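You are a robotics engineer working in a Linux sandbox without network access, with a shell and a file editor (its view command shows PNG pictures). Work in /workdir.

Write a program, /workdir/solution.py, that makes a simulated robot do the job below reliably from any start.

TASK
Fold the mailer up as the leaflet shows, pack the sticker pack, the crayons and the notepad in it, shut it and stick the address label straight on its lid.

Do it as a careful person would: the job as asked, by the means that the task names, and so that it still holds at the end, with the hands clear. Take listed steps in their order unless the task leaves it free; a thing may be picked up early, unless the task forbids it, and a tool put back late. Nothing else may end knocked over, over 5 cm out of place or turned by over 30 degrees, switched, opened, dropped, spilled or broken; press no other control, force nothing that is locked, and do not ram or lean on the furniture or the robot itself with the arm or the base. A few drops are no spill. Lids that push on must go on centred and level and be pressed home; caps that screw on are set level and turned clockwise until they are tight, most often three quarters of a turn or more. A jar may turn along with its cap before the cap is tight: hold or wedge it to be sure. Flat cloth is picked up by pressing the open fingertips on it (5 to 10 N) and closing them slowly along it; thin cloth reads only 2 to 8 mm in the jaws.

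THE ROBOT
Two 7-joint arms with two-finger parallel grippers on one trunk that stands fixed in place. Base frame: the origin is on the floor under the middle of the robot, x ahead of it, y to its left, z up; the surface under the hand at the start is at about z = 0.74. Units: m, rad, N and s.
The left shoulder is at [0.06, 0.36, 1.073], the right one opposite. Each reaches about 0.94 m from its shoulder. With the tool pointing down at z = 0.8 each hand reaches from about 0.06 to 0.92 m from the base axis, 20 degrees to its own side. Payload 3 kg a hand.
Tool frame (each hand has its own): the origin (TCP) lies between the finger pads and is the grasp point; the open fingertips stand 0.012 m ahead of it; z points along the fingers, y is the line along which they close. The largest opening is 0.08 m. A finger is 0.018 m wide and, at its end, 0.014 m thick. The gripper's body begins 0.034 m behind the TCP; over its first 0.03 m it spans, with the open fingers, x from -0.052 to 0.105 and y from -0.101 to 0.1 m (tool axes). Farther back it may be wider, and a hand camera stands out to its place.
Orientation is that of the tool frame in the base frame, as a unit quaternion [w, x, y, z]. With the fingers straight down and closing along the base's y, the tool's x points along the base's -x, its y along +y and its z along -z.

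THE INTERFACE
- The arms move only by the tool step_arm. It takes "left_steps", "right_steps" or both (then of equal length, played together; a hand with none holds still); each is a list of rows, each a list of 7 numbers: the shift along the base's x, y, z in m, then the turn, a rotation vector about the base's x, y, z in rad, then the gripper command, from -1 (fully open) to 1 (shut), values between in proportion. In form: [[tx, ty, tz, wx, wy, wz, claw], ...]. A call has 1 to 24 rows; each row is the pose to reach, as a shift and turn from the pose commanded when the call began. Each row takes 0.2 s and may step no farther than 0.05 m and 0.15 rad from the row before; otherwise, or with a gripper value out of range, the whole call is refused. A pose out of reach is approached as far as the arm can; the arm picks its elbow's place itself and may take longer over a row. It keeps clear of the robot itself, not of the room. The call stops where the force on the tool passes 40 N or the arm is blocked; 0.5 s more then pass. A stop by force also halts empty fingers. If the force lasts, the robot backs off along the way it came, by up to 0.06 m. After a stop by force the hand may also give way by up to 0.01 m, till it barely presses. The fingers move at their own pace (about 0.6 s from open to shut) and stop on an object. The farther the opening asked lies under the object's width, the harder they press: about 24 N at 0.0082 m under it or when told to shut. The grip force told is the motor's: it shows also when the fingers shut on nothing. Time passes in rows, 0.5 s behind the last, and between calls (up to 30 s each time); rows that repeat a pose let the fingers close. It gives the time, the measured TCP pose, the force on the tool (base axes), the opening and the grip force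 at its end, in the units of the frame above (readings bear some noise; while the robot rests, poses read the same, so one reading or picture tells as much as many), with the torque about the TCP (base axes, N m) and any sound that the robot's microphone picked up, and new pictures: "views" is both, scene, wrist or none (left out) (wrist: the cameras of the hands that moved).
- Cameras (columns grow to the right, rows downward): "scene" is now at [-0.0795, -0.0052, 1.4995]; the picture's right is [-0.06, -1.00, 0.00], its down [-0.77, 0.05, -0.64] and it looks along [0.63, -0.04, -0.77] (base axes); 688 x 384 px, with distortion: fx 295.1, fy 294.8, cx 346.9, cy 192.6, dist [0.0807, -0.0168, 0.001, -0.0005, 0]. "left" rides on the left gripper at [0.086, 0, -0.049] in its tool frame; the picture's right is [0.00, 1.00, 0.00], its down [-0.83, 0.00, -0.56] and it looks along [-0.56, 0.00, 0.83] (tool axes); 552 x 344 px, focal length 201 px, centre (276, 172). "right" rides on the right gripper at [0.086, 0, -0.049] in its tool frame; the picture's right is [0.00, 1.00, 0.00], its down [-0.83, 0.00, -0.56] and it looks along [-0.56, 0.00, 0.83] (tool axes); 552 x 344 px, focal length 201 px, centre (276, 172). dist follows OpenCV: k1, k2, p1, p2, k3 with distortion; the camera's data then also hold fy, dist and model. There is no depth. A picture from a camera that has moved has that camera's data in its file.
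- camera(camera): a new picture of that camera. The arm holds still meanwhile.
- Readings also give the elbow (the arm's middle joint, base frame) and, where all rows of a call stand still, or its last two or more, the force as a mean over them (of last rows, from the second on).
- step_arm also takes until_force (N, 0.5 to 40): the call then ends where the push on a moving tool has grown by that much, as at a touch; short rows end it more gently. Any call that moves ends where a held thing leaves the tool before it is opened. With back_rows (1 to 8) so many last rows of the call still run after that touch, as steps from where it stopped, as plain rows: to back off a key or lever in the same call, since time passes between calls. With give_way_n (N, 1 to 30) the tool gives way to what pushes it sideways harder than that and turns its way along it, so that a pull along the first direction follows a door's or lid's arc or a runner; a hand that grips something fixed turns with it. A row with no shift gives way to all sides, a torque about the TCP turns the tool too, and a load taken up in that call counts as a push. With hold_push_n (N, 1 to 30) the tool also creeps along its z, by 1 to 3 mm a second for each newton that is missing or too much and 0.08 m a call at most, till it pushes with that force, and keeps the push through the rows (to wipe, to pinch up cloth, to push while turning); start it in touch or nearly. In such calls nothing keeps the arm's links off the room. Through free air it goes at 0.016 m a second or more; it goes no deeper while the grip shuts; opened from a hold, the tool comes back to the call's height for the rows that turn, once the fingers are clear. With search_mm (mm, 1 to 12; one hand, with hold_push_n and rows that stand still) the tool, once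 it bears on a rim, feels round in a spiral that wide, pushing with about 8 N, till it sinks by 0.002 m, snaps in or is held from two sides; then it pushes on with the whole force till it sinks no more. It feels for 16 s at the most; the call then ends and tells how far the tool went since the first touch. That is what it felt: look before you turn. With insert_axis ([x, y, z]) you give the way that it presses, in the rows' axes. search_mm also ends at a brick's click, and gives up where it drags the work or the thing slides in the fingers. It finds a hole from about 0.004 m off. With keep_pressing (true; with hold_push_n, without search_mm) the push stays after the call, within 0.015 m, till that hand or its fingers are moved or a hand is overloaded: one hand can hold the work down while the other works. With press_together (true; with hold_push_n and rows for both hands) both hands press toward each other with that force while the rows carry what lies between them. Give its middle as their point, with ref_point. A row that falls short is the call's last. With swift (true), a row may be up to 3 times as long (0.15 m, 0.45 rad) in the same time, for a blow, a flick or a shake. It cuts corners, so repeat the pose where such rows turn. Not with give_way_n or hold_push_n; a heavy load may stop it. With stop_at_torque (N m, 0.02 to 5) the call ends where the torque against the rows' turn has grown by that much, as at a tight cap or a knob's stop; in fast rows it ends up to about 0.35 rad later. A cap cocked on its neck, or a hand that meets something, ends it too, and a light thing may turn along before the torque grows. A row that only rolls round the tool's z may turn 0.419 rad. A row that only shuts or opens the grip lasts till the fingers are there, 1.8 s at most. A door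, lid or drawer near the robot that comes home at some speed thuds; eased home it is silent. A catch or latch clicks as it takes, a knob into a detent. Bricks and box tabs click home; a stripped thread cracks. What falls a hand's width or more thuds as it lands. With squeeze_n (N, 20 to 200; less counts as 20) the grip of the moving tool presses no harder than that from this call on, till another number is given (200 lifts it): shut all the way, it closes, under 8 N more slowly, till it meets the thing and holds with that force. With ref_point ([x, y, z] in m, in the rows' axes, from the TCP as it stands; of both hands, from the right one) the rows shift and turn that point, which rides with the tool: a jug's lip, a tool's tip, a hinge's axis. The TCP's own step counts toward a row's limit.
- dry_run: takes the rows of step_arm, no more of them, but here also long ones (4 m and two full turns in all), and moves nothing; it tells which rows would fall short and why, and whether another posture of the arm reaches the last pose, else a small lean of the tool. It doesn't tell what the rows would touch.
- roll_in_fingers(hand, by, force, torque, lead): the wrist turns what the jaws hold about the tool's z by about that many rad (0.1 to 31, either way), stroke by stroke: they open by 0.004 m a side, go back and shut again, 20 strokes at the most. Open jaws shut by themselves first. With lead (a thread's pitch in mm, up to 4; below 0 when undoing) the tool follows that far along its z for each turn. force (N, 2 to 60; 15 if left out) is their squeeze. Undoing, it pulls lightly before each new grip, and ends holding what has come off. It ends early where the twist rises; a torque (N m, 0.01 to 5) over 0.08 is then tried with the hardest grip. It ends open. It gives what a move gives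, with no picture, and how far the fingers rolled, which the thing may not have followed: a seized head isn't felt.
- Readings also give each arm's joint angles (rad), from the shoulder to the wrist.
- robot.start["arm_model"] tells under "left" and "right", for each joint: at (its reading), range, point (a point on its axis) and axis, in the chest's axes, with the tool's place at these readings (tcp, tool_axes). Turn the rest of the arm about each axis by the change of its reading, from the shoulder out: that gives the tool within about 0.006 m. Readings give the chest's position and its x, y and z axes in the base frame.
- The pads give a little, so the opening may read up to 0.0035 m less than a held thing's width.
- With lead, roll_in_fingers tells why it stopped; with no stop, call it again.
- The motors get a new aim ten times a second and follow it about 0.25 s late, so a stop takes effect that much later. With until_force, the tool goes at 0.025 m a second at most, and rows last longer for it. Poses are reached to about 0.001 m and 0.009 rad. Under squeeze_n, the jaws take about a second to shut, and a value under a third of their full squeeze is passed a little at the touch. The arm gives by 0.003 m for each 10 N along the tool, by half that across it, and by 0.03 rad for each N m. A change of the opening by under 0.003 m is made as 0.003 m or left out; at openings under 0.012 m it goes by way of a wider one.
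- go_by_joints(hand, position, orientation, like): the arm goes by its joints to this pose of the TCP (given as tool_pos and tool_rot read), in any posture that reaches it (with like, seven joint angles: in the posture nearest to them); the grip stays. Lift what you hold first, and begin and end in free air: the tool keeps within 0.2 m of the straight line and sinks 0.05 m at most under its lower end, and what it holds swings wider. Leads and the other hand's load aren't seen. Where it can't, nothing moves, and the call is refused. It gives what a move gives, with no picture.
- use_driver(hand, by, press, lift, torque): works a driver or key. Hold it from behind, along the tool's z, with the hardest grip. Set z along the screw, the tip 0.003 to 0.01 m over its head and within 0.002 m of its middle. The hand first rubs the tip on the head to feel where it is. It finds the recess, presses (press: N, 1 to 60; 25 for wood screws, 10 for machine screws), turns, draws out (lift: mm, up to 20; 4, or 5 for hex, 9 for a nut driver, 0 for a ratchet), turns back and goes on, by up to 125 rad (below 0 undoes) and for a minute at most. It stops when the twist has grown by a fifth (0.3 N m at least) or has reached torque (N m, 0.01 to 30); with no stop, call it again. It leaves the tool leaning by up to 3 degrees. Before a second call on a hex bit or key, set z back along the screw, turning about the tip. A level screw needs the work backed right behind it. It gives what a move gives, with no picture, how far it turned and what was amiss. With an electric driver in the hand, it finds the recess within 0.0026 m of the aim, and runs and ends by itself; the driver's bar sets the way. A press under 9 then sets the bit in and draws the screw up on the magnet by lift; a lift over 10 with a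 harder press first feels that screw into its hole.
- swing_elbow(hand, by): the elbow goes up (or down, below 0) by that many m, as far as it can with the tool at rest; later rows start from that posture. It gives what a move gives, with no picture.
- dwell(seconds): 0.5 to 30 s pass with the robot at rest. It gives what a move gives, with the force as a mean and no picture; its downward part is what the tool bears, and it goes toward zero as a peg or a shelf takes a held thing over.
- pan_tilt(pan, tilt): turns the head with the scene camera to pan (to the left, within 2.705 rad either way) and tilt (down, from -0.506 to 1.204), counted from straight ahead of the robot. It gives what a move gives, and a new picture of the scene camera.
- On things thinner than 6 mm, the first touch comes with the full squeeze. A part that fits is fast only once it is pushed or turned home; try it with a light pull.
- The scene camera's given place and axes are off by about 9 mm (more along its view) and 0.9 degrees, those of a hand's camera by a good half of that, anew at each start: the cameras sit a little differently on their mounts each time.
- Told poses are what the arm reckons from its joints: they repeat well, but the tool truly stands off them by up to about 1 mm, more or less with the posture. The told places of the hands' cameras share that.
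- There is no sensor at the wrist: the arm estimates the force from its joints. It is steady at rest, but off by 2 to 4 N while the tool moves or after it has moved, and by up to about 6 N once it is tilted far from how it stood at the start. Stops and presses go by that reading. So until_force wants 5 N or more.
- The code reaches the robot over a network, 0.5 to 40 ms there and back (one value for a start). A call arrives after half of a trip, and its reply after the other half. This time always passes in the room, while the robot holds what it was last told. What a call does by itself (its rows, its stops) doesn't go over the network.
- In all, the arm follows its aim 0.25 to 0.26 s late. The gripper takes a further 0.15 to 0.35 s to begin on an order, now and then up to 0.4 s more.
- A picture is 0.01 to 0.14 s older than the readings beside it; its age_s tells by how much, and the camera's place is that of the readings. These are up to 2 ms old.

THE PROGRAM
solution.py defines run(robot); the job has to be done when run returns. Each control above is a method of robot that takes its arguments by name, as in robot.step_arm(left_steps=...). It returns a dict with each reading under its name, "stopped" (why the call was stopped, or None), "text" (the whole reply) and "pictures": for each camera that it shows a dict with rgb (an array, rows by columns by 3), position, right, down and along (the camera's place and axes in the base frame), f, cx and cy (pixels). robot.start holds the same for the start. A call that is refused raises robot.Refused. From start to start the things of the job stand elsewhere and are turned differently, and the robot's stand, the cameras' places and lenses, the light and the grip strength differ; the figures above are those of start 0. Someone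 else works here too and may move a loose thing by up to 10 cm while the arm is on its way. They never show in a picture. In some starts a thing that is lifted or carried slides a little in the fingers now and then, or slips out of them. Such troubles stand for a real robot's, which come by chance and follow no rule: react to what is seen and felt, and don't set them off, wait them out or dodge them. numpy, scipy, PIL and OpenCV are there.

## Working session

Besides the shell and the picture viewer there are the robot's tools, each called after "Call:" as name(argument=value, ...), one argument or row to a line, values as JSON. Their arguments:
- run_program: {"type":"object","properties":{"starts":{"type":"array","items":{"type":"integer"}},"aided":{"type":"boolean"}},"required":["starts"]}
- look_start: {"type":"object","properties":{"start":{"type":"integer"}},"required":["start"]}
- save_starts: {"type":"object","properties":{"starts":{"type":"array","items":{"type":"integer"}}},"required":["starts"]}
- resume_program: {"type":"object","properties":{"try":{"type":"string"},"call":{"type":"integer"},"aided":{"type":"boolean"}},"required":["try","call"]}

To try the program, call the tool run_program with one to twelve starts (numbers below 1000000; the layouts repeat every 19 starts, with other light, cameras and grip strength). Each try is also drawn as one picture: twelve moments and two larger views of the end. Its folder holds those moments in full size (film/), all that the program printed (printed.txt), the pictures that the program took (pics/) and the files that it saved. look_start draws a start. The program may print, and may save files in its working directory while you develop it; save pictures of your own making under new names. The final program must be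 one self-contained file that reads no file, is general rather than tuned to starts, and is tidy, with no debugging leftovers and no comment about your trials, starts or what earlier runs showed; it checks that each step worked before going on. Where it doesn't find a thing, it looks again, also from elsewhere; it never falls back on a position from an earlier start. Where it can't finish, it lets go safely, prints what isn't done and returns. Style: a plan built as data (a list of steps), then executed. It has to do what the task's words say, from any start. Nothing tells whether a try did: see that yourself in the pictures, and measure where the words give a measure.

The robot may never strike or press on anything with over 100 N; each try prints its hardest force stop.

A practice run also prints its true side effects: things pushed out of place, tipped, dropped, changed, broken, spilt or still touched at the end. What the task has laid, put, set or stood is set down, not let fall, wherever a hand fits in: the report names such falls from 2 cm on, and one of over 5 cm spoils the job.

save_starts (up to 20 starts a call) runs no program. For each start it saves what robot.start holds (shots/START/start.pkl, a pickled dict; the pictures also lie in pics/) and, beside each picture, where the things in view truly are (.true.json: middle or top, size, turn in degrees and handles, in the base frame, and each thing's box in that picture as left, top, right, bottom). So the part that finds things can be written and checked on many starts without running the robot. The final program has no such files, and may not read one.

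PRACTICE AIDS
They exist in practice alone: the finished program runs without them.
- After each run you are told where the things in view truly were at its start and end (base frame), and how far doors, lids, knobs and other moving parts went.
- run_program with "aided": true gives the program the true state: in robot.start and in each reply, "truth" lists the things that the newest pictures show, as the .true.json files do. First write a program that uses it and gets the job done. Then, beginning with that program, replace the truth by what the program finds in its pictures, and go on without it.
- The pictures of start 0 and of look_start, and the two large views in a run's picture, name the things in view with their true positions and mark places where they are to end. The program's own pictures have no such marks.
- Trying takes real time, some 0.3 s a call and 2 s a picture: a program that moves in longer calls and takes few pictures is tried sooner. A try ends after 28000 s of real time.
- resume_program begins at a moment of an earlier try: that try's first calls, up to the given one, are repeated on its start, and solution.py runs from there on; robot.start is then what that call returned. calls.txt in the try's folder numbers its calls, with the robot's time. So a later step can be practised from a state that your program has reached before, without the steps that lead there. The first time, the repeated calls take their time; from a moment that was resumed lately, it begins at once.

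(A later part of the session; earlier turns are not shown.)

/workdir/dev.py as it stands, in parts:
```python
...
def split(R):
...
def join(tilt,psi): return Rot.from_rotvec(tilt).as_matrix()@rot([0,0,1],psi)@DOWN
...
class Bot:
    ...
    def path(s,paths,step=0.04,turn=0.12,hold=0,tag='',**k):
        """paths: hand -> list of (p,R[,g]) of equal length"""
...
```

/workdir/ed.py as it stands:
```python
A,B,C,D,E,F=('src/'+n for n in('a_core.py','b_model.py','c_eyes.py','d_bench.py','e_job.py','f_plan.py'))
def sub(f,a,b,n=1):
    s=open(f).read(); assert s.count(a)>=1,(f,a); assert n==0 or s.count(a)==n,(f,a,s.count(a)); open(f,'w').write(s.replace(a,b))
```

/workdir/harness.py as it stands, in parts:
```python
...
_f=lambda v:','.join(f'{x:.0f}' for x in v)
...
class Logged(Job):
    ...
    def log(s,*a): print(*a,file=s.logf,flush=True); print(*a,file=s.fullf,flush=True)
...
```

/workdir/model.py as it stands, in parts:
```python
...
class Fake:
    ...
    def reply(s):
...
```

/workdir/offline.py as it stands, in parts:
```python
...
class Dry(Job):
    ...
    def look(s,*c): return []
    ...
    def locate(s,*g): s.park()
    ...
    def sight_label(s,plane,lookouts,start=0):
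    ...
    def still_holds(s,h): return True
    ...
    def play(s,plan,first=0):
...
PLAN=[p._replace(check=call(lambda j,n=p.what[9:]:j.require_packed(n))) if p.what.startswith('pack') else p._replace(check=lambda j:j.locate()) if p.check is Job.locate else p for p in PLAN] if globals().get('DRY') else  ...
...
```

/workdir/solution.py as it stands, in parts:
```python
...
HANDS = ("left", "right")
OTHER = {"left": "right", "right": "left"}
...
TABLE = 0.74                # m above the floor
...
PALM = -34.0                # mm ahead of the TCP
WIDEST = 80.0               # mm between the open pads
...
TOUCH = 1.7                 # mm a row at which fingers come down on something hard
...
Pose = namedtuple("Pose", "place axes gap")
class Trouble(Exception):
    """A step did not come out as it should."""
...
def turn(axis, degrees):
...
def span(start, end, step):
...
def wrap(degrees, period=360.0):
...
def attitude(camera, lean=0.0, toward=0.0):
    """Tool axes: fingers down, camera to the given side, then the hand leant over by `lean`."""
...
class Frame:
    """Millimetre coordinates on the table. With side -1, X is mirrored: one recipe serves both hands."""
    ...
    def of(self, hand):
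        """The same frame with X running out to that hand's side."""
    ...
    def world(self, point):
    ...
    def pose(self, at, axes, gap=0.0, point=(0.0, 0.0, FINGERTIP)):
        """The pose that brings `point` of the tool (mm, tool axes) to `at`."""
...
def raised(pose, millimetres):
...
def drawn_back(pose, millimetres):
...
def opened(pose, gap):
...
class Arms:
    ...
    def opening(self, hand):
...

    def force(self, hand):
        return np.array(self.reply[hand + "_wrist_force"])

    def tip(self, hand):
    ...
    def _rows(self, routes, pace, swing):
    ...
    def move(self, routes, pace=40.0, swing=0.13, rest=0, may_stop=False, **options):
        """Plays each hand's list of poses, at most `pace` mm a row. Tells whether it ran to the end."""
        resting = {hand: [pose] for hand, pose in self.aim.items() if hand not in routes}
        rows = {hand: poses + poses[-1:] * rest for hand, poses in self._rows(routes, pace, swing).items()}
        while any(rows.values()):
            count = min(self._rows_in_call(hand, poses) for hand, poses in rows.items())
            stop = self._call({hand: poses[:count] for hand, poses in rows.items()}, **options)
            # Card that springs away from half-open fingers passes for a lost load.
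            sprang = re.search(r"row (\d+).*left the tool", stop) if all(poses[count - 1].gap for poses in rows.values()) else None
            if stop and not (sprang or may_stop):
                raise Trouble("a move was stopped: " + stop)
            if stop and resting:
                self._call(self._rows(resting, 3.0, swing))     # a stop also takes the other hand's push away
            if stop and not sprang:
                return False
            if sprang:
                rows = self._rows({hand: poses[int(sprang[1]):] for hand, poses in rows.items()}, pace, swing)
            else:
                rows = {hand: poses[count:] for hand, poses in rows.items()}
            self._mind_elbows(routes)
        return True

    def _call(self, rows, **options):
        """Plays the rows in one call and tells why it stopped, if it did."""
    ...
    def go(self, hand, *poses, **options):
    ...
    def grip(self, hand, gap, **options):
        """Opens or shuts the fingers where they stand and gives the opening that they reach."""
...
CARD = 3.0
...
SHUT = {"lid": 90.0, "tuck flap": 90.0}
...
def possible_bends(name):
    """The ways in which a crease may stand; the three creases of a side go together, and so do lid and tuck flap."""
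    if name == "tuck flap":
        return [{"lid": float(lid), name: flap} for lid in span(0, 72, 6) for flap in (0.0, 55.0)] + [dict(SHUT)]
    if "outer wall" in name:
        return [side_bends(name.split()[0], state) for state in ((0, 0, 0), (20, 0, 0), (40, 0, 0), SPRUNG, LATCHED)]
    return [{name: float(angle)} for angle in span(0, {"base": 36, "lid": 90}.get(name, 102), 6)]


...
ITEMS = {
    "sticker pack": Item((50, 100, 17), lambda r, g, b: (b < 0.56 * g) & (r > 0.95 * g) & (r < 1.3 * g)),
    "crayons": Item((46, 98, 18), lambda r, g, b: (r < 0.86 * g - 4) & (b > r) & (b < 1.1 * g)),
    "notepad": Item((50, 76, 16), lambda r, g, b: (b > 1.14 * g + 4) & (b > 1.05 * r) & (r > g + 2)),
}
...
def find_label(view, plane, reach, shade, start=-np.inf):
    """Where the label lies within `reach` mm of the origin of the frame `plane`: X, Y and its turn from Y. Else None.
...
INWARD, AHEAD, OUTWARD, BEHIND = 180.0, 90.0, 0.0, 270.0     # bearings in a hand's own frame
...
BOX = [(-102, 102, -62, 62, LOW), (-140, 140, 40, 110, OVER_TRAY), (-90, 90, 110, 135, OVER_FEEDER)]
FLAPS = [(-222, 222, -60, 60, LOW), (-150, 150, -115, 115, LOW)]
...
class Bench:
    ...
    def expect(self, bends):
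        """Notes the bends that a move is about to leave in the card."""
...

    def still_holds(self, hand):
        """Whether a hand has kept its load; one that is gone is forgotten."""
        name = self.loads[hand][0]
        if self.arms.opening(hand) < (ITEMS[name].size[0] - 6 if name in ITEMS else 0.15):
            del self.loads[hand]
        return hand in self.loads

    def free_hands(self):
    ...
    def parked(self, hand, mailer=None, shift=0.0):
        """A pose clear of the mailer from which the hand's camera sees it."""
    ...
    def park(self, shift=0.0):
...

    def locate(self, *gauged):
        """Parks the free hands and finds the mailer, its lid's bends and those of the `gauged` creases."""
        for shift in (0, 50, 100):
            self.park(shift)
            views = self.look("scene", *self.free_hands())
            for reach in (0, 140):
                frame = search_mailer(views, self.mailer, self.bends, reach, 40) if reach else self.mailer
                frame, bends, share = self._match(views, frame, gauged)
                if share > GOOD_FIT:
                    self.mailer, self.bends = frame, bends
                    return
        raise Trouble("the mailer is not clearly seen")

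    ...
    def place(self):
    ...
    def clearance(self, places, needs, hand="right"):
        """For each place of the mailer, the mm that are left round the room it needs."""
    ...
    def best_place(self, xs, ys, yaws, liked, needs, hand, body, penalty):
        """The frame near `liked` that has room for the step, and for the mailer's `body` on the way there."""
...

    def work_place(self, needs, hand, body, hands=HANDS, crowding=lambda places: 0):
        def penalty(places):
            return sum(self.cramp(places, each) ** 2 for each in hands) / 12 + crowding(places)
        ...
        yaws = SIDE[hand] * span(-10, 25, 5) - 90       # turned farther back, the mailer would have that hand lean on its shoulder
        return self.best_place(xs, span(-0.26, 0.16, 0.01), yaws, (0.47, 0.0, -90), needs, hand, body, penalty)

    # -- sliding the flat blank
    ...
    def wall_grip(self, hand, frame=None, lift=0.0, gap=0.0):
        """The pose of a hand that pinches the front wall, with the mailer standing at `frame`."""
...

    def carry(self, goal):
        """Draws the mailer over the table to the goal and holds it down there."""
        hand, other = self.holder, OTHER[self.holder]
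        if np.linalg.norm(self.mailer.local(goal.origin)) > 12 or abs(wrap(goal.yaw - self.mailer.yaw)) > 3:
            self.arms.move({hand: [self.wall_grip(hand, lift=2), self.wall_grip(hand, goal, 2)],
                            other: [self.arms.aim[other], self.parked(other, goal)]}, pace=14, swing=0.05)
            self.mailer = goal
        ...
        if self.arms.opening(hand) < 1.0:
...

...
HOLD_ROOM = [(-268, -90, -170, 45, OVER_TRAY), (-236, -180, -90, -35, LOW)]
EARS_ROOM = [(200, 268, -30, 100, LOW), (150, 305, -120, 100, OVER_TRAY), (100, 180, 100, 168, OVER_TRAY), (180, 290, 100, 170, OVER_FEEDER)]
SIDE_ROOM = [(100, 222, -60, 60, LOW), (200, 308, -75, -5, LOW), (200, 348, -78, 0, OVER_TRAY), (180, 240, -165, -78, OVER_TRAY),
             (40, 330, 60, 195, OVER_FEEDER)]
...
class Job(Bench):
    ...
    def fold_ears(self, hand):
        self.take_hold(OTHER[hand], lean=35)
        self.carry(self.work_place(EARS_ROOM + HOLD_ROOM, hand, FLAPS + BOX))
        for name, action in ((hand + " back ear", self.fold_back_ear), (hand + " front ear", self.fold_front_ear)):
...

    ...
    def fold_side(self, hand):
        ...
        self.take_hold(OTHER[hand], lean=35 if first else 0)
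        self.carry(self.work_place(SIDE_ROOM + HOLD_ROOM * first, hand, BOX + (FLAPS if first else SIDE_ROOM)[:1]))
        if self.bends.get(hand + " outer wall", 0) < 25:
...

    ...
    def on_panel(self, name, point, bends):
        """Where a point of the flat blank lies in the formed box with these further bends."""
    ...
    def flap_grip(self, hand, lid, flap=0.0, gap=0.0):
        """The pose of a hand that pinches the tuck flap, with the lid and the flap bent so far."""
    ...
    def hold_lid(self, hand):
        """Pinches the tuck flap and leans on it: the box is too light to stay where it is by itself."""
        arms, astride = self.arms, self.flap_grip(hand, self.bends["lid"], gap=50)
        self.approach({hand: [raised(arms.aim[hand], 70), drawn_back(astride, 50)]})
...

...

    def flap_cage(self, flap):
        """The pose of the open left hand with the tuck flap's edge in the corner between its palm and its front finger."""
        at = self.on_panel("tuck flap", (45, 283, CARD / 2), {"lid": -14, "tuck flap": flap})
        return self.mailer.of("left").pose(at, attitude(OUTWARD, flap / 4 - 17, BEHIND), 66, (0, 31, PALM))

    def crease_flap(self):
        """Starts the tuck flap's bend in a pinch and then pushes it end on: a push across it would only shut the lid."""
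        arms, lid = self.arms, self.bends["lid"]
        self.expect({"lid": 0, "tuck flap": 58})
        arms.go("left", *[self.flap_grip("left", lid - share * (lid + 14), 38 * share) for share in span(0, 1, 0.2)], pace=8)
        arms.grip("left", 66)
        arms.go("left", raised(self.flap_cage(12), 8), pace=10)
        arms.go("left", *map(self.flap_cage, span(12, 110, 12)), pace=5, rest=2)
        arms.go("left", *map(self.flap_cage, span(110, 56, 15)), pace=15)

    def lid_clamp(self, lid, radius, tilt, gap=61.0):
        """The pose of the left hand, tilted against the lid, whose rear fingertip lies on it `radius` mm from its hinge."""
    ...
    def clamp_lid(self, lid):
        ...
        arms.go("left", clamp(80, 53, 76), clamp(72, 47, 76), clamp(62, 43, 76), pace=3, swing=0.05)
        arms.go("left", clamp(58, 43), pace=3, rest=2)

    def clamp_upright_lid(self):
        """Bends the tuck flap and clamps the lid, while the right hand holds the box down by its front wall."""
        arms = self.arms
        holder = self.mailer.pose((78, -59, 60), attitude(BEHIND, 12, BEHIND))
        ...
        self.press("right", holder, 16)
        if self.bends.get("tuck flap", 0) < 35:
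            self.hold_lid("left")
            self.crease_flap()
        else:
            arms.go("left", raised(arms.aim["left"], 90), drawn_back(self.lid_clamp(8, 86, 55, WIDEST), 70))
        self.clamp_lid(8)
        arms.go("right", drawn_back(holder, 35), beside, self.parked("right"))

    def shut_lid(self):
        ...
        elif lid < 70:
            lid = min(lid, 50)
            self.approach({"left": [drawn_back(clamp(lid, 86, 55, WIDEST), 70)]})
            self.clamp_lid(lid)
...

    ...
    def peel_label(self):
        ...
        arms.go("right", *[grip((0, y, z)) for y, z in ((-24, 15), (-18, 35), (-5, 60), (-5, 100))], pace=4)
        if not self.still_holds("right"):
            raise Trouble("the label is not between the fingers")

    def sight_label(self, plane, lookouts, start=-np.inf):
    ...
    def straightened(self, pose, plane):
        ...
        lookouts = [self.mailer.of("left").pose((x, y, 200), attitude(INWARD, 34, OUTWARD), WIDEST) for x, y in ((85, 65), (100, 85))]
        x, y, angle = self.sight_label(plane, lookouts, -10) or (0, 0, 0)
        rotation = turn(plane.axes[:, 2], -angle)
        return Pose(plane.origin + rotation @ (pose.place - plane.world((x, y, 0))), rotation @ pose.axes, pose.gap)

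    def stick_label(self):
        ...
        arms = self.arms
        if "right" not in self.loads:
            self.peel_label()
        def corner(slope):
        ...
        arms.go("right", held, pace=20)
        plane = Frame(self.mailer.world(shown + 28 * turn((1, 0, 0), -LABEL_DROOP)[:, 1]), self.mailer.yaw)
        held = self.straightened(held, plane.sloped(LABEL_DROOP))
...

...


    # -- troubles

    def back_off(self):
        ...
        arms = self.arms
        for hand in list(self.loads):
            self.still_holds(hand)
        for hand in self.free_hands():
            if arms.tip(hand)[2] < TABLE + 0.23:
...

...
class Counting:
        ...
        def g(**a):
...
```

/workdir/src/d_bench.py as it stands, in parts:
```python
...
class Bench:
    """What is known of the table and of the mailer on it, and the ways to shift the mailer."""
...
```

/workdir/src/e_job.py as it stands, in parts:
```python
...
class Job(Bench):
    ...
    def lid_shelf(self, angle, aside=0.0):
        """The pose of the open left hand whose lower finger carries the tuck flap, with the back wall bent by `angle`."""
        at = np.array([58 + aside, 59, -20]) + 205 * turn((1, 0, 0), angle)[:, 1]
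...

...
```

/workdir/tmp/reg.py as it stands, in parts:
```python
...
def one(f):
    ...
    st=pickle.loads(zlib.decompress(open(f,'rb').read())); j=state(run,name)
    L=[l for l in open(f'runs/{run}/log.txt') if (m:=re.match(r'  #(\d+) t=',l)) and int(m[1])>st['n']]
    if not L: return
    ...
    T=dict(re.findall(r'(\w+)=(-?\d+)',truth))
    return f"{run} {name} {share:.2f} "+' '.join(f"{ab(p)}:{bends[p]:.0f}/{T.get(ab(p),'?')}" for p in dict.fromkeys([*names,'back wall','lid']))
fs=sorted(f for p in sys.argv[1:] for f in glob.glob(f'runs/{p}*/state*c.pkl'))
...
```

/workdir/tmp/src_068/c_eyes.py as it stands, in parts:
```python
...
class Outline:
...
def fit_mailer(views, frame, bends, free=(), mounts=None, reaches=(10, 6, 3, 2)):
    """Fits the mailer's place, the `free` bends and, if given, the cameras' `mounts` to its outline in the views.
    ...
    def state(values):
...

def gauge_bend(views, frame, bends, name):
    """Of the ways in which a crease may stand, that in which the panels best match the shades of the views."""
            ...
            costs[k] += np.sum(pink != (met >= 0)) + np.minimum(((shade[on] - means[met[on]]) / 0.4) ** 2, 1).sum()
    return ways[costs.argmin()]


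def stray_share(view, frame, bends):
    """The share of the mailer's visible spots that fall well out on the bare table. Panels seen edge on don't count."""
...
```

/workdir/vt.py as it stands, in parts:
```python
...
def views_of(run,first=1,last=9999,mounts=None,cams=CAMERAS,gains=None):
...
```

```bash
cd /workdir && grep -B2 -A3 'no longer where' runs/052_start3/log.txt runs/053_start0/log.txt runs/056_start11/log.txt | cut -c1-200; cat vt.py; sed -n 1,200p offline.py | cut -c1-220
```

```text
runs/052_start3/log.txt-  #223 t=301 at 0.420,-0.026,0 [0.79] BW:81 L:14 || M[3,3,2 y-0.2 t0] bw~84 RLW=-3
runs/052_start3/log.txt-== 4 fold in the right ears (call 223, t=301)
runs/052_start3/log.txt:  TROUBLE the mailer is no longer where it was
runs/052_start3/log.txt-Traceback (most recent call last):
runs/052_start3/log.txt-  File "solution.py", line 1480, in practise
runs/052_start3/log.txt-    try: undone=execute(job,[marked(k,p) for k,p in enumerate(plan or PLAN)][first:last+1])
--
runs/053_start0/log.txt-  #93 t=139 at 0.387,-0.070,-2 [0.91] FW:72 BW:19 L:1 B:19 || M[0,3,22 y-0.1 t20] bw~1
runs/053_start0/log.txt-== 3 fold up the back wall (call 93, t=139)
runs/053_start0/log.txt:  TROUBLE the mailer is no longer where it was
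runs/053_start0/log.txt-  #106 t=149 at 0.387,-0.069,-2 [0.92] BW:19 L:1 B:19 || M[0,3,22 y-0.1 t20] bw~1
runs/053_start0/log.txt-== 3 fold up the back wall (call 106, t=149, AGAIN)
runs/053_start0/log.txt:  TROUBLE the mailer is no longer where it was
runs/053_start0/log.txt-END call 112 t=154 ['fold up the back wall']
--
runs/056_start11/log.txt-== 12 stand the box clear for shutting (call 376, t=532)
runs/056_start11/log.txt-== 13 tuck the lid's wings in (call 376, t=532)
runs/056_start11/log.txt:  TROUBLE the mailer is no longer where it was
runs/056_start11/log.txt-  #398 t=547 at 0.471,-0.046,-5 [0.96] BW:89 L:8 || M[0,1,1 y-0.2 t0] cray[-41,0,12 y-89 t0] LIWn=97 LWT=82 RIWn=99 RWT=80 note[39,1,28 y-89 t0] stic[39,1,11 y-90 t0]
runs/056_start11/log.txt-== 13 tuck the lid's wings in (call 398, t=547, AGAIN)
runs/056_start11/log.txt:  TROUBLE the mailer is no longer where it was
runs/056_start11/log.txt-END call 407 t=550 ["tuck the lid's wings in"]
exec(open('offline.py').read())
import time,os,viz
def pics_of(run):
    run=run if run.startswith('runs/') else glob.glob(f'runs/{run}*')[0]
    calls=[int(l.split()[0]) for l in open(run+'/calls.txt') if l.split()[-1] in('camera','pan_tilt')]
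    files=[f for f in sorted(glob.glob(run+'/pics/*.png'),key=lambda f:int(os.path.basename(f).split('_')[0])) if not os.path.basename(f).startswith('000')]
    return list(zip(calls[len(calls)-len(files):],files))
def views_of(run,first=1,last=9999,mounts=None,cams=CAMERAS,gains=None):
    out=[]; G=gains or {c:white_balance(viz.loadpic(next(f for n,f in pics_of(run) if c in os.path.basename(f))[:-4])) for c in cams}
    for n,f in pics_of(run):
        c=os.path.basename(f)[:-4].split('_')[1]
        if first<=n<=last and c in cams: v=View(c,viz.loadpic(f[:-4]),(mounts or {}).get(c,np.zeros(6)),G[c]); v.n=n; out.append(v)
    return out
def draw(views,frame,bends,cols=4,scale=1,out='tmp/a.png',extra=None):
    ims=[]
    for v in views:
        S=3; im=cv2.resize(np.clip(v.rgb,0,255).astype(np.uint8)[:,:,::-1],None,fx=S,fy=S,interpolation=cv2.INTER_CUBIC)
        P=lambda p:tuple(int(x) for x in np.clip((p+.5)*S-.5,-9999,9999))
        if frame:
            o=Outline(v,frame,bends,3); px=v.project(place_points(frame,fold(bends),o.numbers,o.points))
            for p,d in zip(px,o.offsets): cv2.circle(im,P(p),2,(0,160,0) if abs(d)<1.2 else (255,0,0),-1)
        for p in (v.project(np.array(extra)) if extra is not None else ()): cv2.circle(im,P(p),3,(0,0,255),-1)
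        if v.camera=='scene':
            c=np.array(P(v.project(frame.world((0,60,60)) if frame else np.array([.5,0,.74])))); c=np.clip(c-(414,258),0,None); im=im[c[1]:c[1]+516,c[0]:c[0]+828]
        else: im=im[::-1,::-1]
        ims.append(cv2.resize(im,(int(552*scale),int(344*scale)),interpolation=cv2.INTER_AREA))
    while len(ims)%cols: ims.append(np.zeros_like(ims[0]))
    cv2.imwrite(out,np.vstack([np.hstack(ims[i:i+cols]) for i in range(0,len(ims),cols)]))
import pickle,zlib
def state(run,name):
    st=pickle.loads(zlib.decompress(open(f'runs/{run}/state{name}.pkl','rb').read())); j=st['job']; j['mailer']=Frame(*j['mailer'][1:]); return j
import sys,json,glob,pickle,zlib; sys.path.insert(0,'/workdir')
import model
exec(''.join(open(f).read() for f in ['src/a_core.py','src/b_model.py']+sorted(glob.glob('src/[c-f]_*.py'))))
EDGE=[.29,.44,.29,.34,.29,.24,.34,.34,.34,.29,.34,.34,.34,.39,.29,.24,.29,.29,.39]
LEAF=[.77,.93,.73,.8,.76,.68,.78,.75,.79,.72,.84,.81,.84,.89,.69,.69,.72,.74,.84]
WALL=[.72,.82,.78,.77,.71,.64,.72,.69,.65,.73,.69,.68,.66,.86,.75,.64,.68,.66,.71]
def layout(s):
    T={t['name']:t for f in glob.glob(f'shots/{s}/pics/*.true.json') for t in json.load(open(f))['things']}
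    st,lb=T['sticker pack'],T['address label']
    tray=('tray',np.array([*st['centre'][:2],.751]),turn(UP,st['yaw']),np.array([.08,.12,.011]))
    R=turn(UP,lb['yaw']); fd=('feeder',np.array([*lb['centre'][:2],.7775])+R[:,1]*.029,R,np.array([.06,.072,.0385]))
    leaf=('leaflet',np.array([LEAF[s]+.05,-.05,.89]),np.eye(3),np.array([.03,.25,.15]))
    wall=('wall',np.array([.3,WALL[s]+.05,1.]),np.eye(3),np.array([2,.05,1.]))
    return T,[tray,fd,leaf,wall]
def panel_boxes(frame,bends):
    out=[]; P=fold(bends)
    for n,p in PANELS.items():
        A,b=P[n]; L=[(p.outline.min(0),p.outline.max(0))]; g=np.sign(p.pivot[0])
        if 'wing' in n: L=[((87,165),(136,210)),((87,143),(122,218)),((87,125),(104,226))]
        if 'ear' in n: e=np.sign(p.pivot[1]); L=[((95,62*e),(150,102*e)),((95,62*e),(130,114*e))]
        for lo,hi in L:
            lo,hi=(np.array(v,float)*(g if len(L)>1 else 1,1) for v in (lo,hi))
            out.append(('m '+n,frame.world(A@np.array([*(lo+hi)/2,1.5])+b),frame.axes@A,np.array([*abs(hi-lo)/2,1.5])/1000))
    return out
class TrueRoom(Room):
    def __init__(s,obst,edge):
        cells=s.CORNER+s.CELL*np.stack(np.mgrid[:230,:400],-1); occ=[]
        for n,c,R,h in obst[:3]: occ.append((np.abs((cells-c[:2])@R[:2,:2])<h[:2]).all(-1))
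        s.gaps=[1000*s.CELL*(distance_transform_edt(~o)-distance_transform_edt(o)) for o in (occ[0]|occ[1]|occ[2],occ[1]|occ[2],occ[2])]
class Dry(Job):
    def __init__(s,start):
        s.no=start; s.T,obst=layout(start); s.fake=model.Fake(start,obst); s.fake.edge=EDGE[start]; s.obst=obst
        Job.__init__(s,s.fake); s.fake.chains=s.arms.chains; s.edge=EDGE[start]; m=s.T['mailer']; s.mailer=Frame([*m['centre'][:2],.74],m['yaw'])
        s.hide=(); s.fake.extra=lambda:[b for b in panel_boxes(s.mailer,s.bends) if b[0][2:] not in s.hide]; s.places=[]; s.op=''
        for name in ('slide','take_hold','carry','let_go','fold_back_ear','fold_front_ear','raise_side','square_back_wall','roll_side','pick_item','locate'):
            def wrapped(*a,_f=getattr(s,name),_n=name,**k):
                old=s.fake.tag; s.fake.tag=s.op+'>'+_n
                if _n in('slide','carry'): s.places.append(f'{a[0].origin[0]:.2f},{a[0].origin[1]:.2f},{wrap(a[0].yaw+90):.0f}'); extra=s.fake.extra; s.fake.extra=None
                r=_f(*a,**k); s.fake.tag=old
                if _n in('slide','carry'): s.fake.extra=extra
                if _n=='slide': s.mailer=a[0]
                if _n=='fold_back_ear' and s.bends['back wall']<86: s.bends['back wall']=72
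                return r
            setattr(s,name,wrapped)
    def look(s,*c): return []
    def approach(s,routes,**o): s.arms.move(routes,**o)
    def locate(s,*g): s.park()
    def seek_item(s,name,views=()): t=s.T[name]; s.items[name]=Frame([*t['centre'][:2],t['centre'][2]+t['size'][2]/2],t['yaw']-90)
    def seek_label(s,views=()): t=s.T['address label']; s.label=Frame(t['centre'],t['yaw'])
    def require_packed(s,name): s.arms.go("left", s.item_grip(s.mailer, (-260, -50, 120), WIDEST)); s.locate()
    def sight_label(s,plane,lookouts,start=0):
        for p in lookouts: s.arms.go('left',p,rest=2)
        return 0,0,0
    def still_holds(s,h): return True
    def survey(s):
        s.retire({h:s.lookout(h,0) for h in HANDS}); square=Frame(s.mailer.origin,-90)
        for at,camera in (((140,-70,240),-60),((140,30,180),10)): s.arms.move({h:[square.of(h).pose(at,attitude(camera),WIDEST)] for h in HANDS},rest=2)
        for n in ITEMS: s.seek_item(n)
        s.seek_label(); s.room=s.fake.room=TrueRoom(s.obst,s.edge)
        for f in glob.glob(f'runs/05[2-9]_start{s.no}/state01.pkl')+glob.glob(f'runs/05[45]_start{s.no}/stateEND.pkl')+sorted(f for f in glob.glob('runs/0[6-9]*_start*/state01.pkl') if int(f.split('start')[1].split('/')[
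    def play(s,plan,first=0):
        for k,step in enumerate(plan,first):
            s.op=s.fake.tag=f'{k}'; (s.survey if k==0 else lambda:step.action(s))()
            if step.check: step.check(s)
PLAN=[p._replace(check=call(lambda j,n=p.what[9:]:j.require_packed(n))) if p.what.startswith('pack') else p._replace(check=lambda j:j.locate()) if p.check is Job.locate else p for p in PLAN] if globals().get('DRY') else 
def swung(pose,deg,h='right'):
    """joints for pose with the elbow swung outward by about deg"""
    a=model.Arm(h); q,e=a.ik(pose.place,pose.axes,np.array(ELBOWS_UP),100)
    def ang(q):
        P=a.fk(q)[2]; u=P[4]-P[1]; u/=np.linalg.norm(u); up=UP-u*u[2]; up/=np.linalg.norm(up); out=np.cross(u,up)*SIDE[h]
        return np.degrees(np.arctan2((P[3]-P[1])@out,(P[3]-P[1])@up))
    for i in range(400):
        d=deg-ang(q)
        if abs(d)<.5: break
        t,T,P,A=a.fk(q); J=np.vstack([np.cross(A,t-P).T,A.T]); n=np.linalg.svd(J)[2][-1]
        n*=np.sign((ang(q+1e-3*n)-ang(q))*d); q,e=a.ik(pose.place,pose.axes,q+n*min(.05,abs(d)/100),3)
    return q,a.fk(q)[2][3]
```

```bash
cd /workdir && cat > tmp/shut.py <<'EOF'
exec(open('vt.py').read())
import re,sys,inspect
src=open('src/c_eyes.py').read(); a=src.index('def gauge_bend'); b=src.index('def stray_share')
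exec(src[a:b].replace('return ways[costs.argmin()]','return ways,costs').replace('def gauge_bend','def gauge_costs'))
for f in sorted(glob.glob('runs/070*/state15c.pkl')+glob.glob('runs/070*/state17c.pkl')):
    run=f.split('/')[1]; name=os.path.basename(f)[5:-4]
    st=pickle.loads(zlib.decompress(open(f,'rb').read())); j=state(run,name)
    L=[l for l in open(f'runs/{run}/log.txt') if (m:=re.match(r'  #(\d+) t=',l)) and int(m[1])>st['n']]
    n=int(re.match(r'  #(\d+)',L[0])[1])
    vs=views_of('runs/'+run,n-2,n,j['mounts'],gains=j['gains'])
    fr,bends,share=fit_mailer(vs,j['mailer'],j['bends'],['back wall'])
    o=[]
    for frame in (j['mailer'],fr):
      for v in vs:
        ways,c=gauge_costs([v],frame,j['bends'],'tuck flap'); k=c[:-1].argmin()
        o.append(f"{v.camera[0]} {c[-1]:.0f}/{c[k]:.0f}({ways[k]['lid']:.0f},{ways[k]['tuck flap']:.0f})")
      o.append('|')
    print(run,name,f'{share:.2f}',' '.join(o))
EOF
python3 tmp/shut.py
```

```text
070_start40 15c 0.95 s 263/213(66,55) l 115/115(30,0) r 135/135(42,0) | s 97/94(42,0) l 60/65(24,0) r 68/74(36,0) |
070_start41 15c 0.95 s 197/189(42,0) l 95/93(42,0) r 123/133(36,0) | s 102/109(42,0) l 61/65(42,0) r 72/93(30,0) |
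070_start41 17c 0.96 s 308/315(72,0) l 87/99(42,0) r 93/121(30,0) | s 320/320(42,0) l 73/76(42,0) r 76/96(36,0) |
070_start42 15c 0.91 s 177/160(66,55) l 100/94(48,0) r 80/80(36,0) | s 117/121(48,0) l 85/85(48,0) r 54/55(30,0) |
070_start42 17c 0.94 s 270/268(42,0) l 76/78(48,0) r 67/71(30,0) | s 275/265(42,0) l 66/67(48,0) r 66/69(30,0) |
070_start43 15c 0.91 s 167/169(42,0) l 141/140(42,0) r 105/102(42,0) | s 107/110(42,0) l 102/108(48,0) r 59/61(48,0) |
070_start43 17c 0.89 s 283/294(72,0) l 111/120(36,0) r 60/62(42,0) | s 286/298(72,0) l 113/122(36,0) r 68/70(42,0) |
070_start45 15c 0.89 s 165/159(48,0) l 81/154(18,0) r 86/85(36,0) | s 132/135(42,0) l 69/139(18,0) r 57/56(36,0) |
070_start45 17c 0.89 s 282/290(42,0) l 69/143(18,0) r 53/56(36,0) | s 305/303(42,0) l 67/139(18,0) r 55/56(36,0) |
070_start46 15c 0.95 s 206/166(66,55) l 91/112(36,0) r 108/107(42,0) | s 189/188(48,0) l 59/82(30,0) r 64/69(42,0) |
070_start47 15c 0.95 s 236/211(66,55) l 126/128(42,0) r 134/133(42,0) | s 89/97(42,0) l 84/93(36,0) r 63/69(42,0) |
070_start48 15c 0.92 s 162/155(72,0) l 60/66(24,0) r 102/106(42,0) | s 113/128(66,0) l 50/62(18,0) r 78/81(42,0) |
070_start48 17c 0.92 s 282/295(72,0) l 57/68(24,0) r 88/90(42,0) | s 283/297(72,0) l 56/65(24,0) r 82/84(42,0) |
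070_start50 15c 0.90 s 214/200(66,55) l 116/128(36,0) r 131/125(42,0) | s 105/107(60,55) l 69/85(36,0) r 79/78(42,0) |
070_start52 15c 0.96 s 1052/700(30,0) l 364/345(36,0) r 418/360(36,0) | s 777/377(48,55) l 137/102(48,55) r 251/152(48,55) |
070_start53 15c 0.96 s 136/143(72,0) l 69/69(18,0) r 93/126(60,55) | s 110/113(72,0) l 49/50(12,0) r 75/103(48,0) |
070_start54 15c 0.96 s 149/148(66,55) l 105/102(42,0) r 127/124(42,0) | s 138/155(72,0) l 67/68(42,0) r 89/93(42,0) |
070_start54 17c 0.96 s 337/318(42,0) l 91/106(48,0) r 108/126(48,55) | s 367/343(42,0) l 76/74(42,0) r 93/100(48,0) |
```

```bash
cd /workdir && rm -rf tmp/src_070 && cp -r src tmp/src_070 && cat > tmp/e71.py <<'EOF'
exec(open('ed.py').read())
sub(A,"self._call(self._rows(resting, 3.0, swing))     # a stop","self._call(self._rows(resting, TOUCH, swing))     # a stop")
sub(A,'''    def force(self, hand):
        return np.array(self.reply[hand + "_wrist_force"])
''','''    def grip_force(self, hand):
        return self.reply[hand + "_grip_force"]
''')
# ---- loads
sub(D,'''    def still_holds(self, hand):
        """Whether a hand has kept its load; one that is gone is forgotten."""
        name = self.loads[hand][0]
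        if self.arms.opening(hand) < (ITEMS[name].size[0] - 6 if name in ITEMS else 0.15):
            del self.loads[hand]
        return hand in self.loads
''','''    def forget_lost_items(self):
        """The label is too thin to be felt between the fingers, but an item that is gone shows in the opening."""
        self.loads = {hand: (name, pose) for hand, (name, pose) in self.loads.items()
                      if name not in ITEMS or self.arms.opening(hand) > ITEMS[name].size[0] - 6}
''')
sub(F,'''        for hand in list(self.loads):
            self.still_holds(hand)
''','''        self.forget_lost_items()
''')
# ---- locate with further views
sub(D,'''    def locate(self, *gauged):
        """Parks the free hands and finds the mailer, its lid's bends and those of the `gauged` creases."""
        for shift in (0, 50, 100):
            self.park(shift)
            views = self.look("scene", *self.free_hands())
''','''    def locate(self, *gauged):
        """Parks the free hands and finds the mailer, its lid's bends and those of the `gauged` creases."""
        close_up = []
        if "tuck flap" in gauged:       # from afar a half-open lid is seen edge on
            self.arms.go("left", self.mailer.of("left").pose((150, -10, 230), attitude(OUTWARD, 20, OUTWARD), WIDEST), rest=1)
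            close_up = self.look("left")
        for shift in (0, 50, 100):
            self.park(shift)
            views = close_up + self.look("scene", *self.free_hands())
''')
sub(B,'''        return [{"lid": float(lid), name: flap} for lid in span(0, 72, 6) for flap in (0.0, 55.0)] + [dict(SHUT)]''',
'''        return [{"lid": float(lid), name: flap} for lid in span(0, 72, 6) for flap in (0.0, 30.0, 55.0)] + [dict(SHUT)]''')
# ---- the way of a carry
sub(D,'''    def work_place(self, needs, hand, body, hands=HANDS, crowding=lambda places: 0):
        def penalty(places):''','''    def way_to(self, goal, hand, body):
        """The frames through which the mailer gets to the goal, by a detour if its `body` would graze something."""
        here = self.place()[0]
        there = np.array([*goal.origin[:2], here[2] + wrap(goal.yaw - here[2])])
        detours = np.stack(np.meshgrid(span(-0.04, 0.08, 0.02), span(-0.1, 0.1, 0.02), span(-20, 20, 10)), -1).reshape(-1, 3)
        turns = np.maximum((here + there) / 2 + detours, (min(here[0], there[0]), -np.inf, -np.inf))
        ways = np.concatenate([np.linspace(here, turns, 6)[1:], np.linspace(turns, there, 6)[1:]])
        grazing = sum(np.maximum(14 - self.clearance(places, body, hand), 0) ** 2 for places in ways)
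        best = np.argmin(grazing + ((detours / (0.008, 0.008, 4.0)) ** 2).sum(1))
        return [Frame((x, y, TABLE), yaw) for x, y, yaw in ways[:, best]]

    def way_to_work(self, needs, hand, body, hands=HANDS, crowding=lambda places: 0):
        """The way to a place where these hands can do a step."""
        def penalty(places):''')
sub(D,'''        return self.best_place(xs, span(-0.26, 0.16, 0.01), yaws, (0.47, 0.0, -90), needs, hand, body, penalty)
''','''        return self.way_to(self.best_place(xs, span(-0.26, 0.16, 0.01), yaws, (0.47, 0.0, -90), needs, hand, body, penalty), hand, body)
''')
sub(D,'''    def carry(self, goal):
        """Draws the mailer over the table to the goal and holds it down there."""
        hand, other = self.holder, OTHER[self.holder]
''','''    def carry(self, way):
        """Draws the mailer over the table through these frames and holds it down at the last."""
        hand, other, goal = self.holder, OTHER[self.holder], way[-1]
''')
sub(D,'''            self.arms.move({hand: [self.wall_grip(hand, lift=2), self.wall_grip(hand, goal, 2)],
                            other: [self.arms.aim[other], self.parked(other, goal)]}, pace=14, swing=0.05)''',
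'''            self.arms.move({hand: [self.wall_grip(hand, frame, 2) for frame in (self.mailer, *way)],
                            other: [self.parked(other, frame) for frame in (self.mailer, *way)]}, pace=14, swing=0.05)''')
sub(E,"self.carry(self.work_place(EARS_ROOM + HOLD_ROOM, hand, FLAPS + BOX))","self.carry(self.way_to_work(EARS_ROOM, hand, FLAPS + BOX + HOLD_ROOM))")
sub(E,"self.carry(self.work_place(SIDE_ROOM + HOLD_ROOM * first, hand, BOX + (FLAPS if first else SIDE_ROOM)[:1]))","self.carry(self.way_to_work(SIDE_ROOM, hand, BOX + (FLAPS[:1] + HOLD_ROOM if first else SIDE_ROOM[:1])))")
sub(E,"self.work_place(","self.way_to_work(",2)
# ---- the lid
sub(E,'''self.flap_grip(hand, self.bends["lid"], gap=50)''','''self.flap_grip(hand, self.bends["lid"], self.bends.get("tuck flap", 0), 50)''')
sub(E,'''    def flap_cage(self, flap):
        """The pose of the open left hand with the tuck flap's edge in the corner between its palm and its front finger."""
        at = self.on_panel("tuck flap", (45, 283, CARD / 2), {"lid": -14, "tuck flap": flap})
        return self.mailer.of("left").pose(at, attitude(OUTWARD, flap / 4 - 17, BEHIND), 66, (0, 31, PALM))

    def crease_flap(self):
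        """Starts the tuck flap's bend in a pinch and then pushes it end on: a push across it would only shut the lid."""
        arms, lid = self.arms, self.bends["lid"]
        self.expect({"lid": 0, "tuck flap": 58})
        arms.go("left", *[self.flap_grip("left", lid - share * (lid + 14), 38 * share) for share in span(0, 1, 0.2)], pace=8)
        arms.grip("left", 66)
        arms.go("left", raised(self.flap_cage(12), 8), pace=10)
        arms.go("left", *map(self.flap_cage, span(12, 110, 12)), pace=5, rest=2)
''','''    def flap_cage(self, flap, lid=-14.0):
        """The pose of the open left hand with the tuck flap's edge in the corner between its palm and its front finger."""
        at = self.on_panel("tuck flap", (45, 283, CARD / 2), {"lid": lid, "tuck flap": flap})
        return self.mailer.of("left").pose(at, attitude(OUTWARD, flap / 4 - 17, BEHIND), 66, (0, 31, PALM))

    def crease_flap(self):
        """Starts the tuck flap's bend in a pinch and then pushes it end on: a push across it would only shut the lid."""
        arms, lid, flap = self.arms, self.bends["lid"], self.bends.get("tuck flap", 0)
        if flap < 20:
            self.hold_lid("left")
            self.expect({"lid": 0, "tuck flap": 20})
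            arms.go("left", *[self.flap_grip("left", lid - share * (lid + 14), 38 * share) for share in span(0, 1, 0.2)], pace=8)
            arms.grip("left", 66)
            flap = 12
        else:
            around = opened(self.flap_cage(flap, lid + 4), WIDEST)
            arms.go("left", raised(arms.aim["left"], 90), raised(around, 80), raised(around, 10))
        self.expect({"lid": 0, "tuck flap": 58})
        arms.go("left", raised(self.flap_cage(flap), 8), pace=10)
        arms.go("left", *map(self.flap_cage, span(flap, 110, 12)), pace=5, rest=2)
''')
sub(E,'''        arms.go("left", clamp(58, 43), pace=3, rest=2)
''','''        arms.go("left", clamp(58, 43), pace=3, rest=2)
        if arms.grip_force("left") > 9:
            arms.grip("left", WIDEST)
            raise Trouble("the tuck flap is jammed between the fingers")
''')
sub(E,'''        if self.bends.get("tuck flap", 0) < 35:
            self.hold_lid("left")
            self.crease_flap()
        else:
            arms.go("left", raised(arms.aim["left"], 90), drawn_back(self.lid_clamp(8, 86, 55, WIDEST), 70))
''','''        self.crease_flap()
''')
sub(E,'''            lid = min(lid, 50)
''','''            lid = min(lid + 10, 56)
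''')
# ---- the label
sub(E,'''        if not self.still_holds("right"):
            raise Trouble("the label is not between the fingers")
''','')
sub(E,'''        x, y, angle = self.sight_label(plane, lookouts, -10) or (0, 0, 0)
        rotation = turn(plane.axes[:, 2], -angle)
        return Pose(plane.origin + rotation @ (pose.place - plane.world((x, y, 0))), rotation @ pose.axes, pose.gap)
''','''        found = self.sight_label(plane, lookouts, -10)
        if not found and not self.attempt:
            raise Trouble("the label is not seen in the fingers")
        x, y, angle = found or (0, 0, 0)
        slip = np.array([x, y, 0]) - np.clip([x, y, 0], -7, 7)      # less than that may be the camera's error
        rotation = turn(plane.axes[:, 2], -angle)
        return Pose(plane.origin + rotation @ (pose.place - plane.world(slip)), rotation @ pose.axes, pose.gap)
''')
sub(E,'''        if "right" not in self.loads:
            self.peel_label()''','''        if "right" not in self.loads or find_label(self.look("right")[0], self.label, 75, 135):
            self.peel_label()''')
sub(E,"shown + 28 * turn","shown + 32 * turn")
sub(E,'''        if not self.still_holds("right"):
            raise Trouble("the label has slipped out of the fingers")
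''','')
sub(F,"\n    # -- troubles","    # -- troubles")
sub('offline.py',"if _n in('slide','carry'): s.places.append(f'{a[0].origin[0]:.2f},{a[0].origin[1]:.2f},{wrap(a[0].yaw+90):.0f}');","if _n in('slide','carry'): g=a[0][-1] if _n=='carry' else a[0]; s.places.append(f'{g.origin[0]:.2f},{g.origin[1]:.2f},{wrap(g.yaw+90):.0f}');")
EOF
python3 tmp/e71.py && grep -n 'force(' src/*.py; grep -n 'grip_force' model.py | head; ./build.sh; grep -n -B4 -A2 '# -- troubles' solution.py
```

```text
src/a_core.py:180:    def grip_force(self, hand):
src/e_job.py:381:        if arms.grip_force("left") > 9:
1575 solution.py
1490-            raise Trouble("the label is not seen on the lid")
1491-        if abs(wrap(lid.yaw + found[2] - self.mailer.yaw)) > 6:
1492-            raise Trouble("the label is not straight")
1493-
1494:    # -- troubles
1495-
1496-    def back_off(self):
```

```bash
cd /workdir && grep -n "_opening" model.py | cut -c1-260; grep -n "for f in glob.glob(f'runs/05" offline.py | cut -c150-600
```

```text
99:            r[h+'_wrist_force']=np.zeros(3); r[h+'_opening']=max(3,s.w[h]+(10 if round(s.w[h],3) in(40,36) else 0))/1000; r[h+'_joint angles']=s.arm[h].q.copy(); r[h+'_elbow']=s.arm[h].fk(s.arm[h].q)[2][3]
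('runs/0[6-9]*_start*/state01.pkl') if int(f.split('start')[1].split('/')[0])%19==s.no): s.room.gaps=[g.astype(float) for g in pickle.loads(zlib.decompress(open(f,'rb').read()))['gaps']]
```

```bash
cd /workdir && sed -i "s/r\[h+'_wrist_force'\]=np.zeros(3);/r[h+'_wrist_force']=np.zeros(3); r[h+'_grip_force']=0;/" model.py && cat > tmp/way.py <<'EOF'
DRY=1
exec(open('offline.py').read())
import time
def way_to(self,goal,hand,body,_f=Bench.way_to):
    t=time.time(); w=_f(self,goal,hand,body); t=time.time()-t
    P=np.array([self.place()[0]]+[[*f.origin[:2],f.yaw] for f in w])
    fine=np.concatenate([np.linspace(a,b,4) for a,b in zip(P,P[1:])]); st=np.linspace(P[0],P[-1],30)
    c=lambda p:self.clearance(p,body,hand)
    d=P[5]-(P[0]+P[-1])/2
    if min(c(fine).min(),c(st).min())<14: print(f'  {self.op}: ends {c(P[:1])[0]:.0f},{c(P[-1:])[0]:.0f} straight {c(st).min():.0f} way {c(fine).min():.0f} detour {d[0]*1000:.0f},{d[1]*1000:.0f},{d[2]:.0f} ({t:.2f}s)')
    return w
Bench.way_to=way_to
for s in map(int,sys.argv[1:]):
    d=Dry(s); d.fake.extra=None; d.play(PLAN[:13]); print(s,' | '.join(d.places))
EOF
(python3 tmp/way.py 0 1 2 3 4 5 6 7 8 > tmp/o_a.txt 2>&1 & python3 tmp/way.py 9 10 11 12 13 14 15 16 17 18 > tmp/o_b.txt 2>&1; wait); cat tmp/o_a.txt tmp/o_b.txt
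```

```text
0 0.38,-0.07,0 | 0.45,-0.01,0 | 0.45,-0.03,10 | 0.45,0.00,0 | 0.47,0.00,0 | 0.47,-0.10,-5 | 0.47,0.00,0
1 0.53,-0.03,0 | 0.52,0.00,0 | 0.52,0.00,0 | 0.52,0.00,0 | 0.52,0.00,0 | 0.52,0.00,0
  4: ends 56,8 straight 8 way 8 detour 0,0,0 (0.09s)
  5: ends 8,40 straight 8 way 8 detour 0,-20,0 (0.05s)
  6: ends 40,17 straight 5 way 17 detour 0,20,0 (0.06s)
2 0.38,-0.03,0 | 0.42,0.03,-10 | 0.47,-0.02,-20 | 0.43,0.00,10 | 0.46,0.00,-5 | 0.47,0.00,0
3 0.43,-0.03,77 | 0.43,-0.03,38 | 0.43,-0.03,0 | 0.45,0.00,-5 | 0.47,0.00,0 | 0.47,0.00,0 | 0.47,0.00,0 | 0.47,0.00,0
4 0.38,-0.07,-25 | 0.38,-0.07,0 | 0.47,0.00,0 | 0.46,0.00,5 | 0.47,0.00,0 | 0.47,0.00,0 | 0.47,-0.06,0
  5: ends 20,4 straight -33 way -20 detour -40,-60,-20 (0.04s)
  6: ends 4,4 straight -24 way -22 detour 80,0,-20 (0.08s)
5 0.33,-0.11,0 | 0.39,-0.07,20 | 0.55,-0.13,-15 | 0.45,-0.12,10 | 0.48,-0.05,-10 | 0.47,-0.14,0 | 0.47,-0.05,0
6 0.43,-0.09,0 | 0.47,0.00,0 | 0.47,0.00,0 | 0.47,0.00,0 | 0.47,0.00,0 | 0.47,-0.03,0
  4: ends 46,20 straight 5 way 20 detour 0,0,10 (0.04s)
  5: ends 20,16 straight 8 way 14 detour -15,0,0 (0.04s)
  6: ends 16,14 straight 5 way 14 detour 0,0,-10 (0.03s)
7 0.43,-0.14,0 | 0.42,-0.05,15 | 0.44,-0.15,5 | 0.44,-0.09,10 | 0.47,0.00,0 | 0.46,-0.08,-5 | 0.47,0.00,0
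8 0.43,-0.07,0 | 0.47,-0.07,5 | 0.50,-0.11,-5 | 0.47,-0.07,10 | 0.47,0.00,0 | 0.47,-0.04,0
9 0.38,-0.05,0 | 0.47,0.00,0 | 0.47,-0.05,0 | 0.46,-0.04,0 | 0.47,0.00,0 | 0.47,0.00,0
10 0.43,-0.09,0 | 0.48,-0.09,0 | 0.47,-0.13,5 | 0.47,-0.09,10 | 0.47,0.00,0 | 0.47,-0.07,0
11 0.43,-0.05,0 | 0.47,0.00,0 | 0.46,0.00,0 | 0.47,0.00,0 | 0.47,0.00,0 | 0.47,-0.04,-5
12 0.43,-0.08,0 | 0.44,-0.08,10 | 0.48,-0.12,0 | 0.44,-0.08,10 | 0.47,0.00,0 | 0.47,-0.04,0
13 0.48,-0.05,0 | 0.47,-0.02,0 | 0.47,-0.09,5 | 0.47,-0.02,0 | 0.47,0.00,0 | 0.47,-0.06,-5
  4: ends 33,4 straight 4 way 4 detour 0,0,10 (0.09s)
  5: ends 4,8 straight -20 way -16 detour -20,-60,-20 (0.08s)
  6: ends 8,8 straight 4 way 8 detour 0,0,-10 (0.06s)
14 0.38,-0.13,0 | 0.43,0.00,25 | 0.47,-0.07,-5 | 0.41,-0.04,10 | 0.47,0.00,0 | 0.47,-0.02,0
  5: ends 23,8 straight 8 way 8 detour 0,20,0 (0.04s)
  6: ends 8,25 straight 8 way 8 detour 0,20,0 (0.07s)
15 0.33,-0.10,0 | 0.43,-0.07,15 | 0.45,-0.13,10 | 0.45,-0.11,10 | 0.47,0.00,0 | 0.47,-0.07,0 | 0.44,-0.02,10
  5: ends 26,20 straight -4 way 11 detour 0,-20,0 (0.04s)
  7: ends 50,40 straight 12 way 14 detour 0,0,0 (0.02s)
16 0.38,-0.11,0 | 0.41,-0.08,25 | 0.50,-0.10,-5 | 0.55,0.06,-25 | 0.47,0.00,0 | 0.47,-0.08,5
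17 0.38,-0.07,0 | 0.47,-0.03,5 | 0.44,-0.02,10 | 0.46,0.00,5 | 0.47,0.00,0 | 0.47,-0.04,0
18 0.48,-0.04,0 | 0.47,-0.03,0 | 0.47,-0.09,5 | 0.47,-0.05,5 | 0.47,0.00,0 | 0.47,-0.04,0
```

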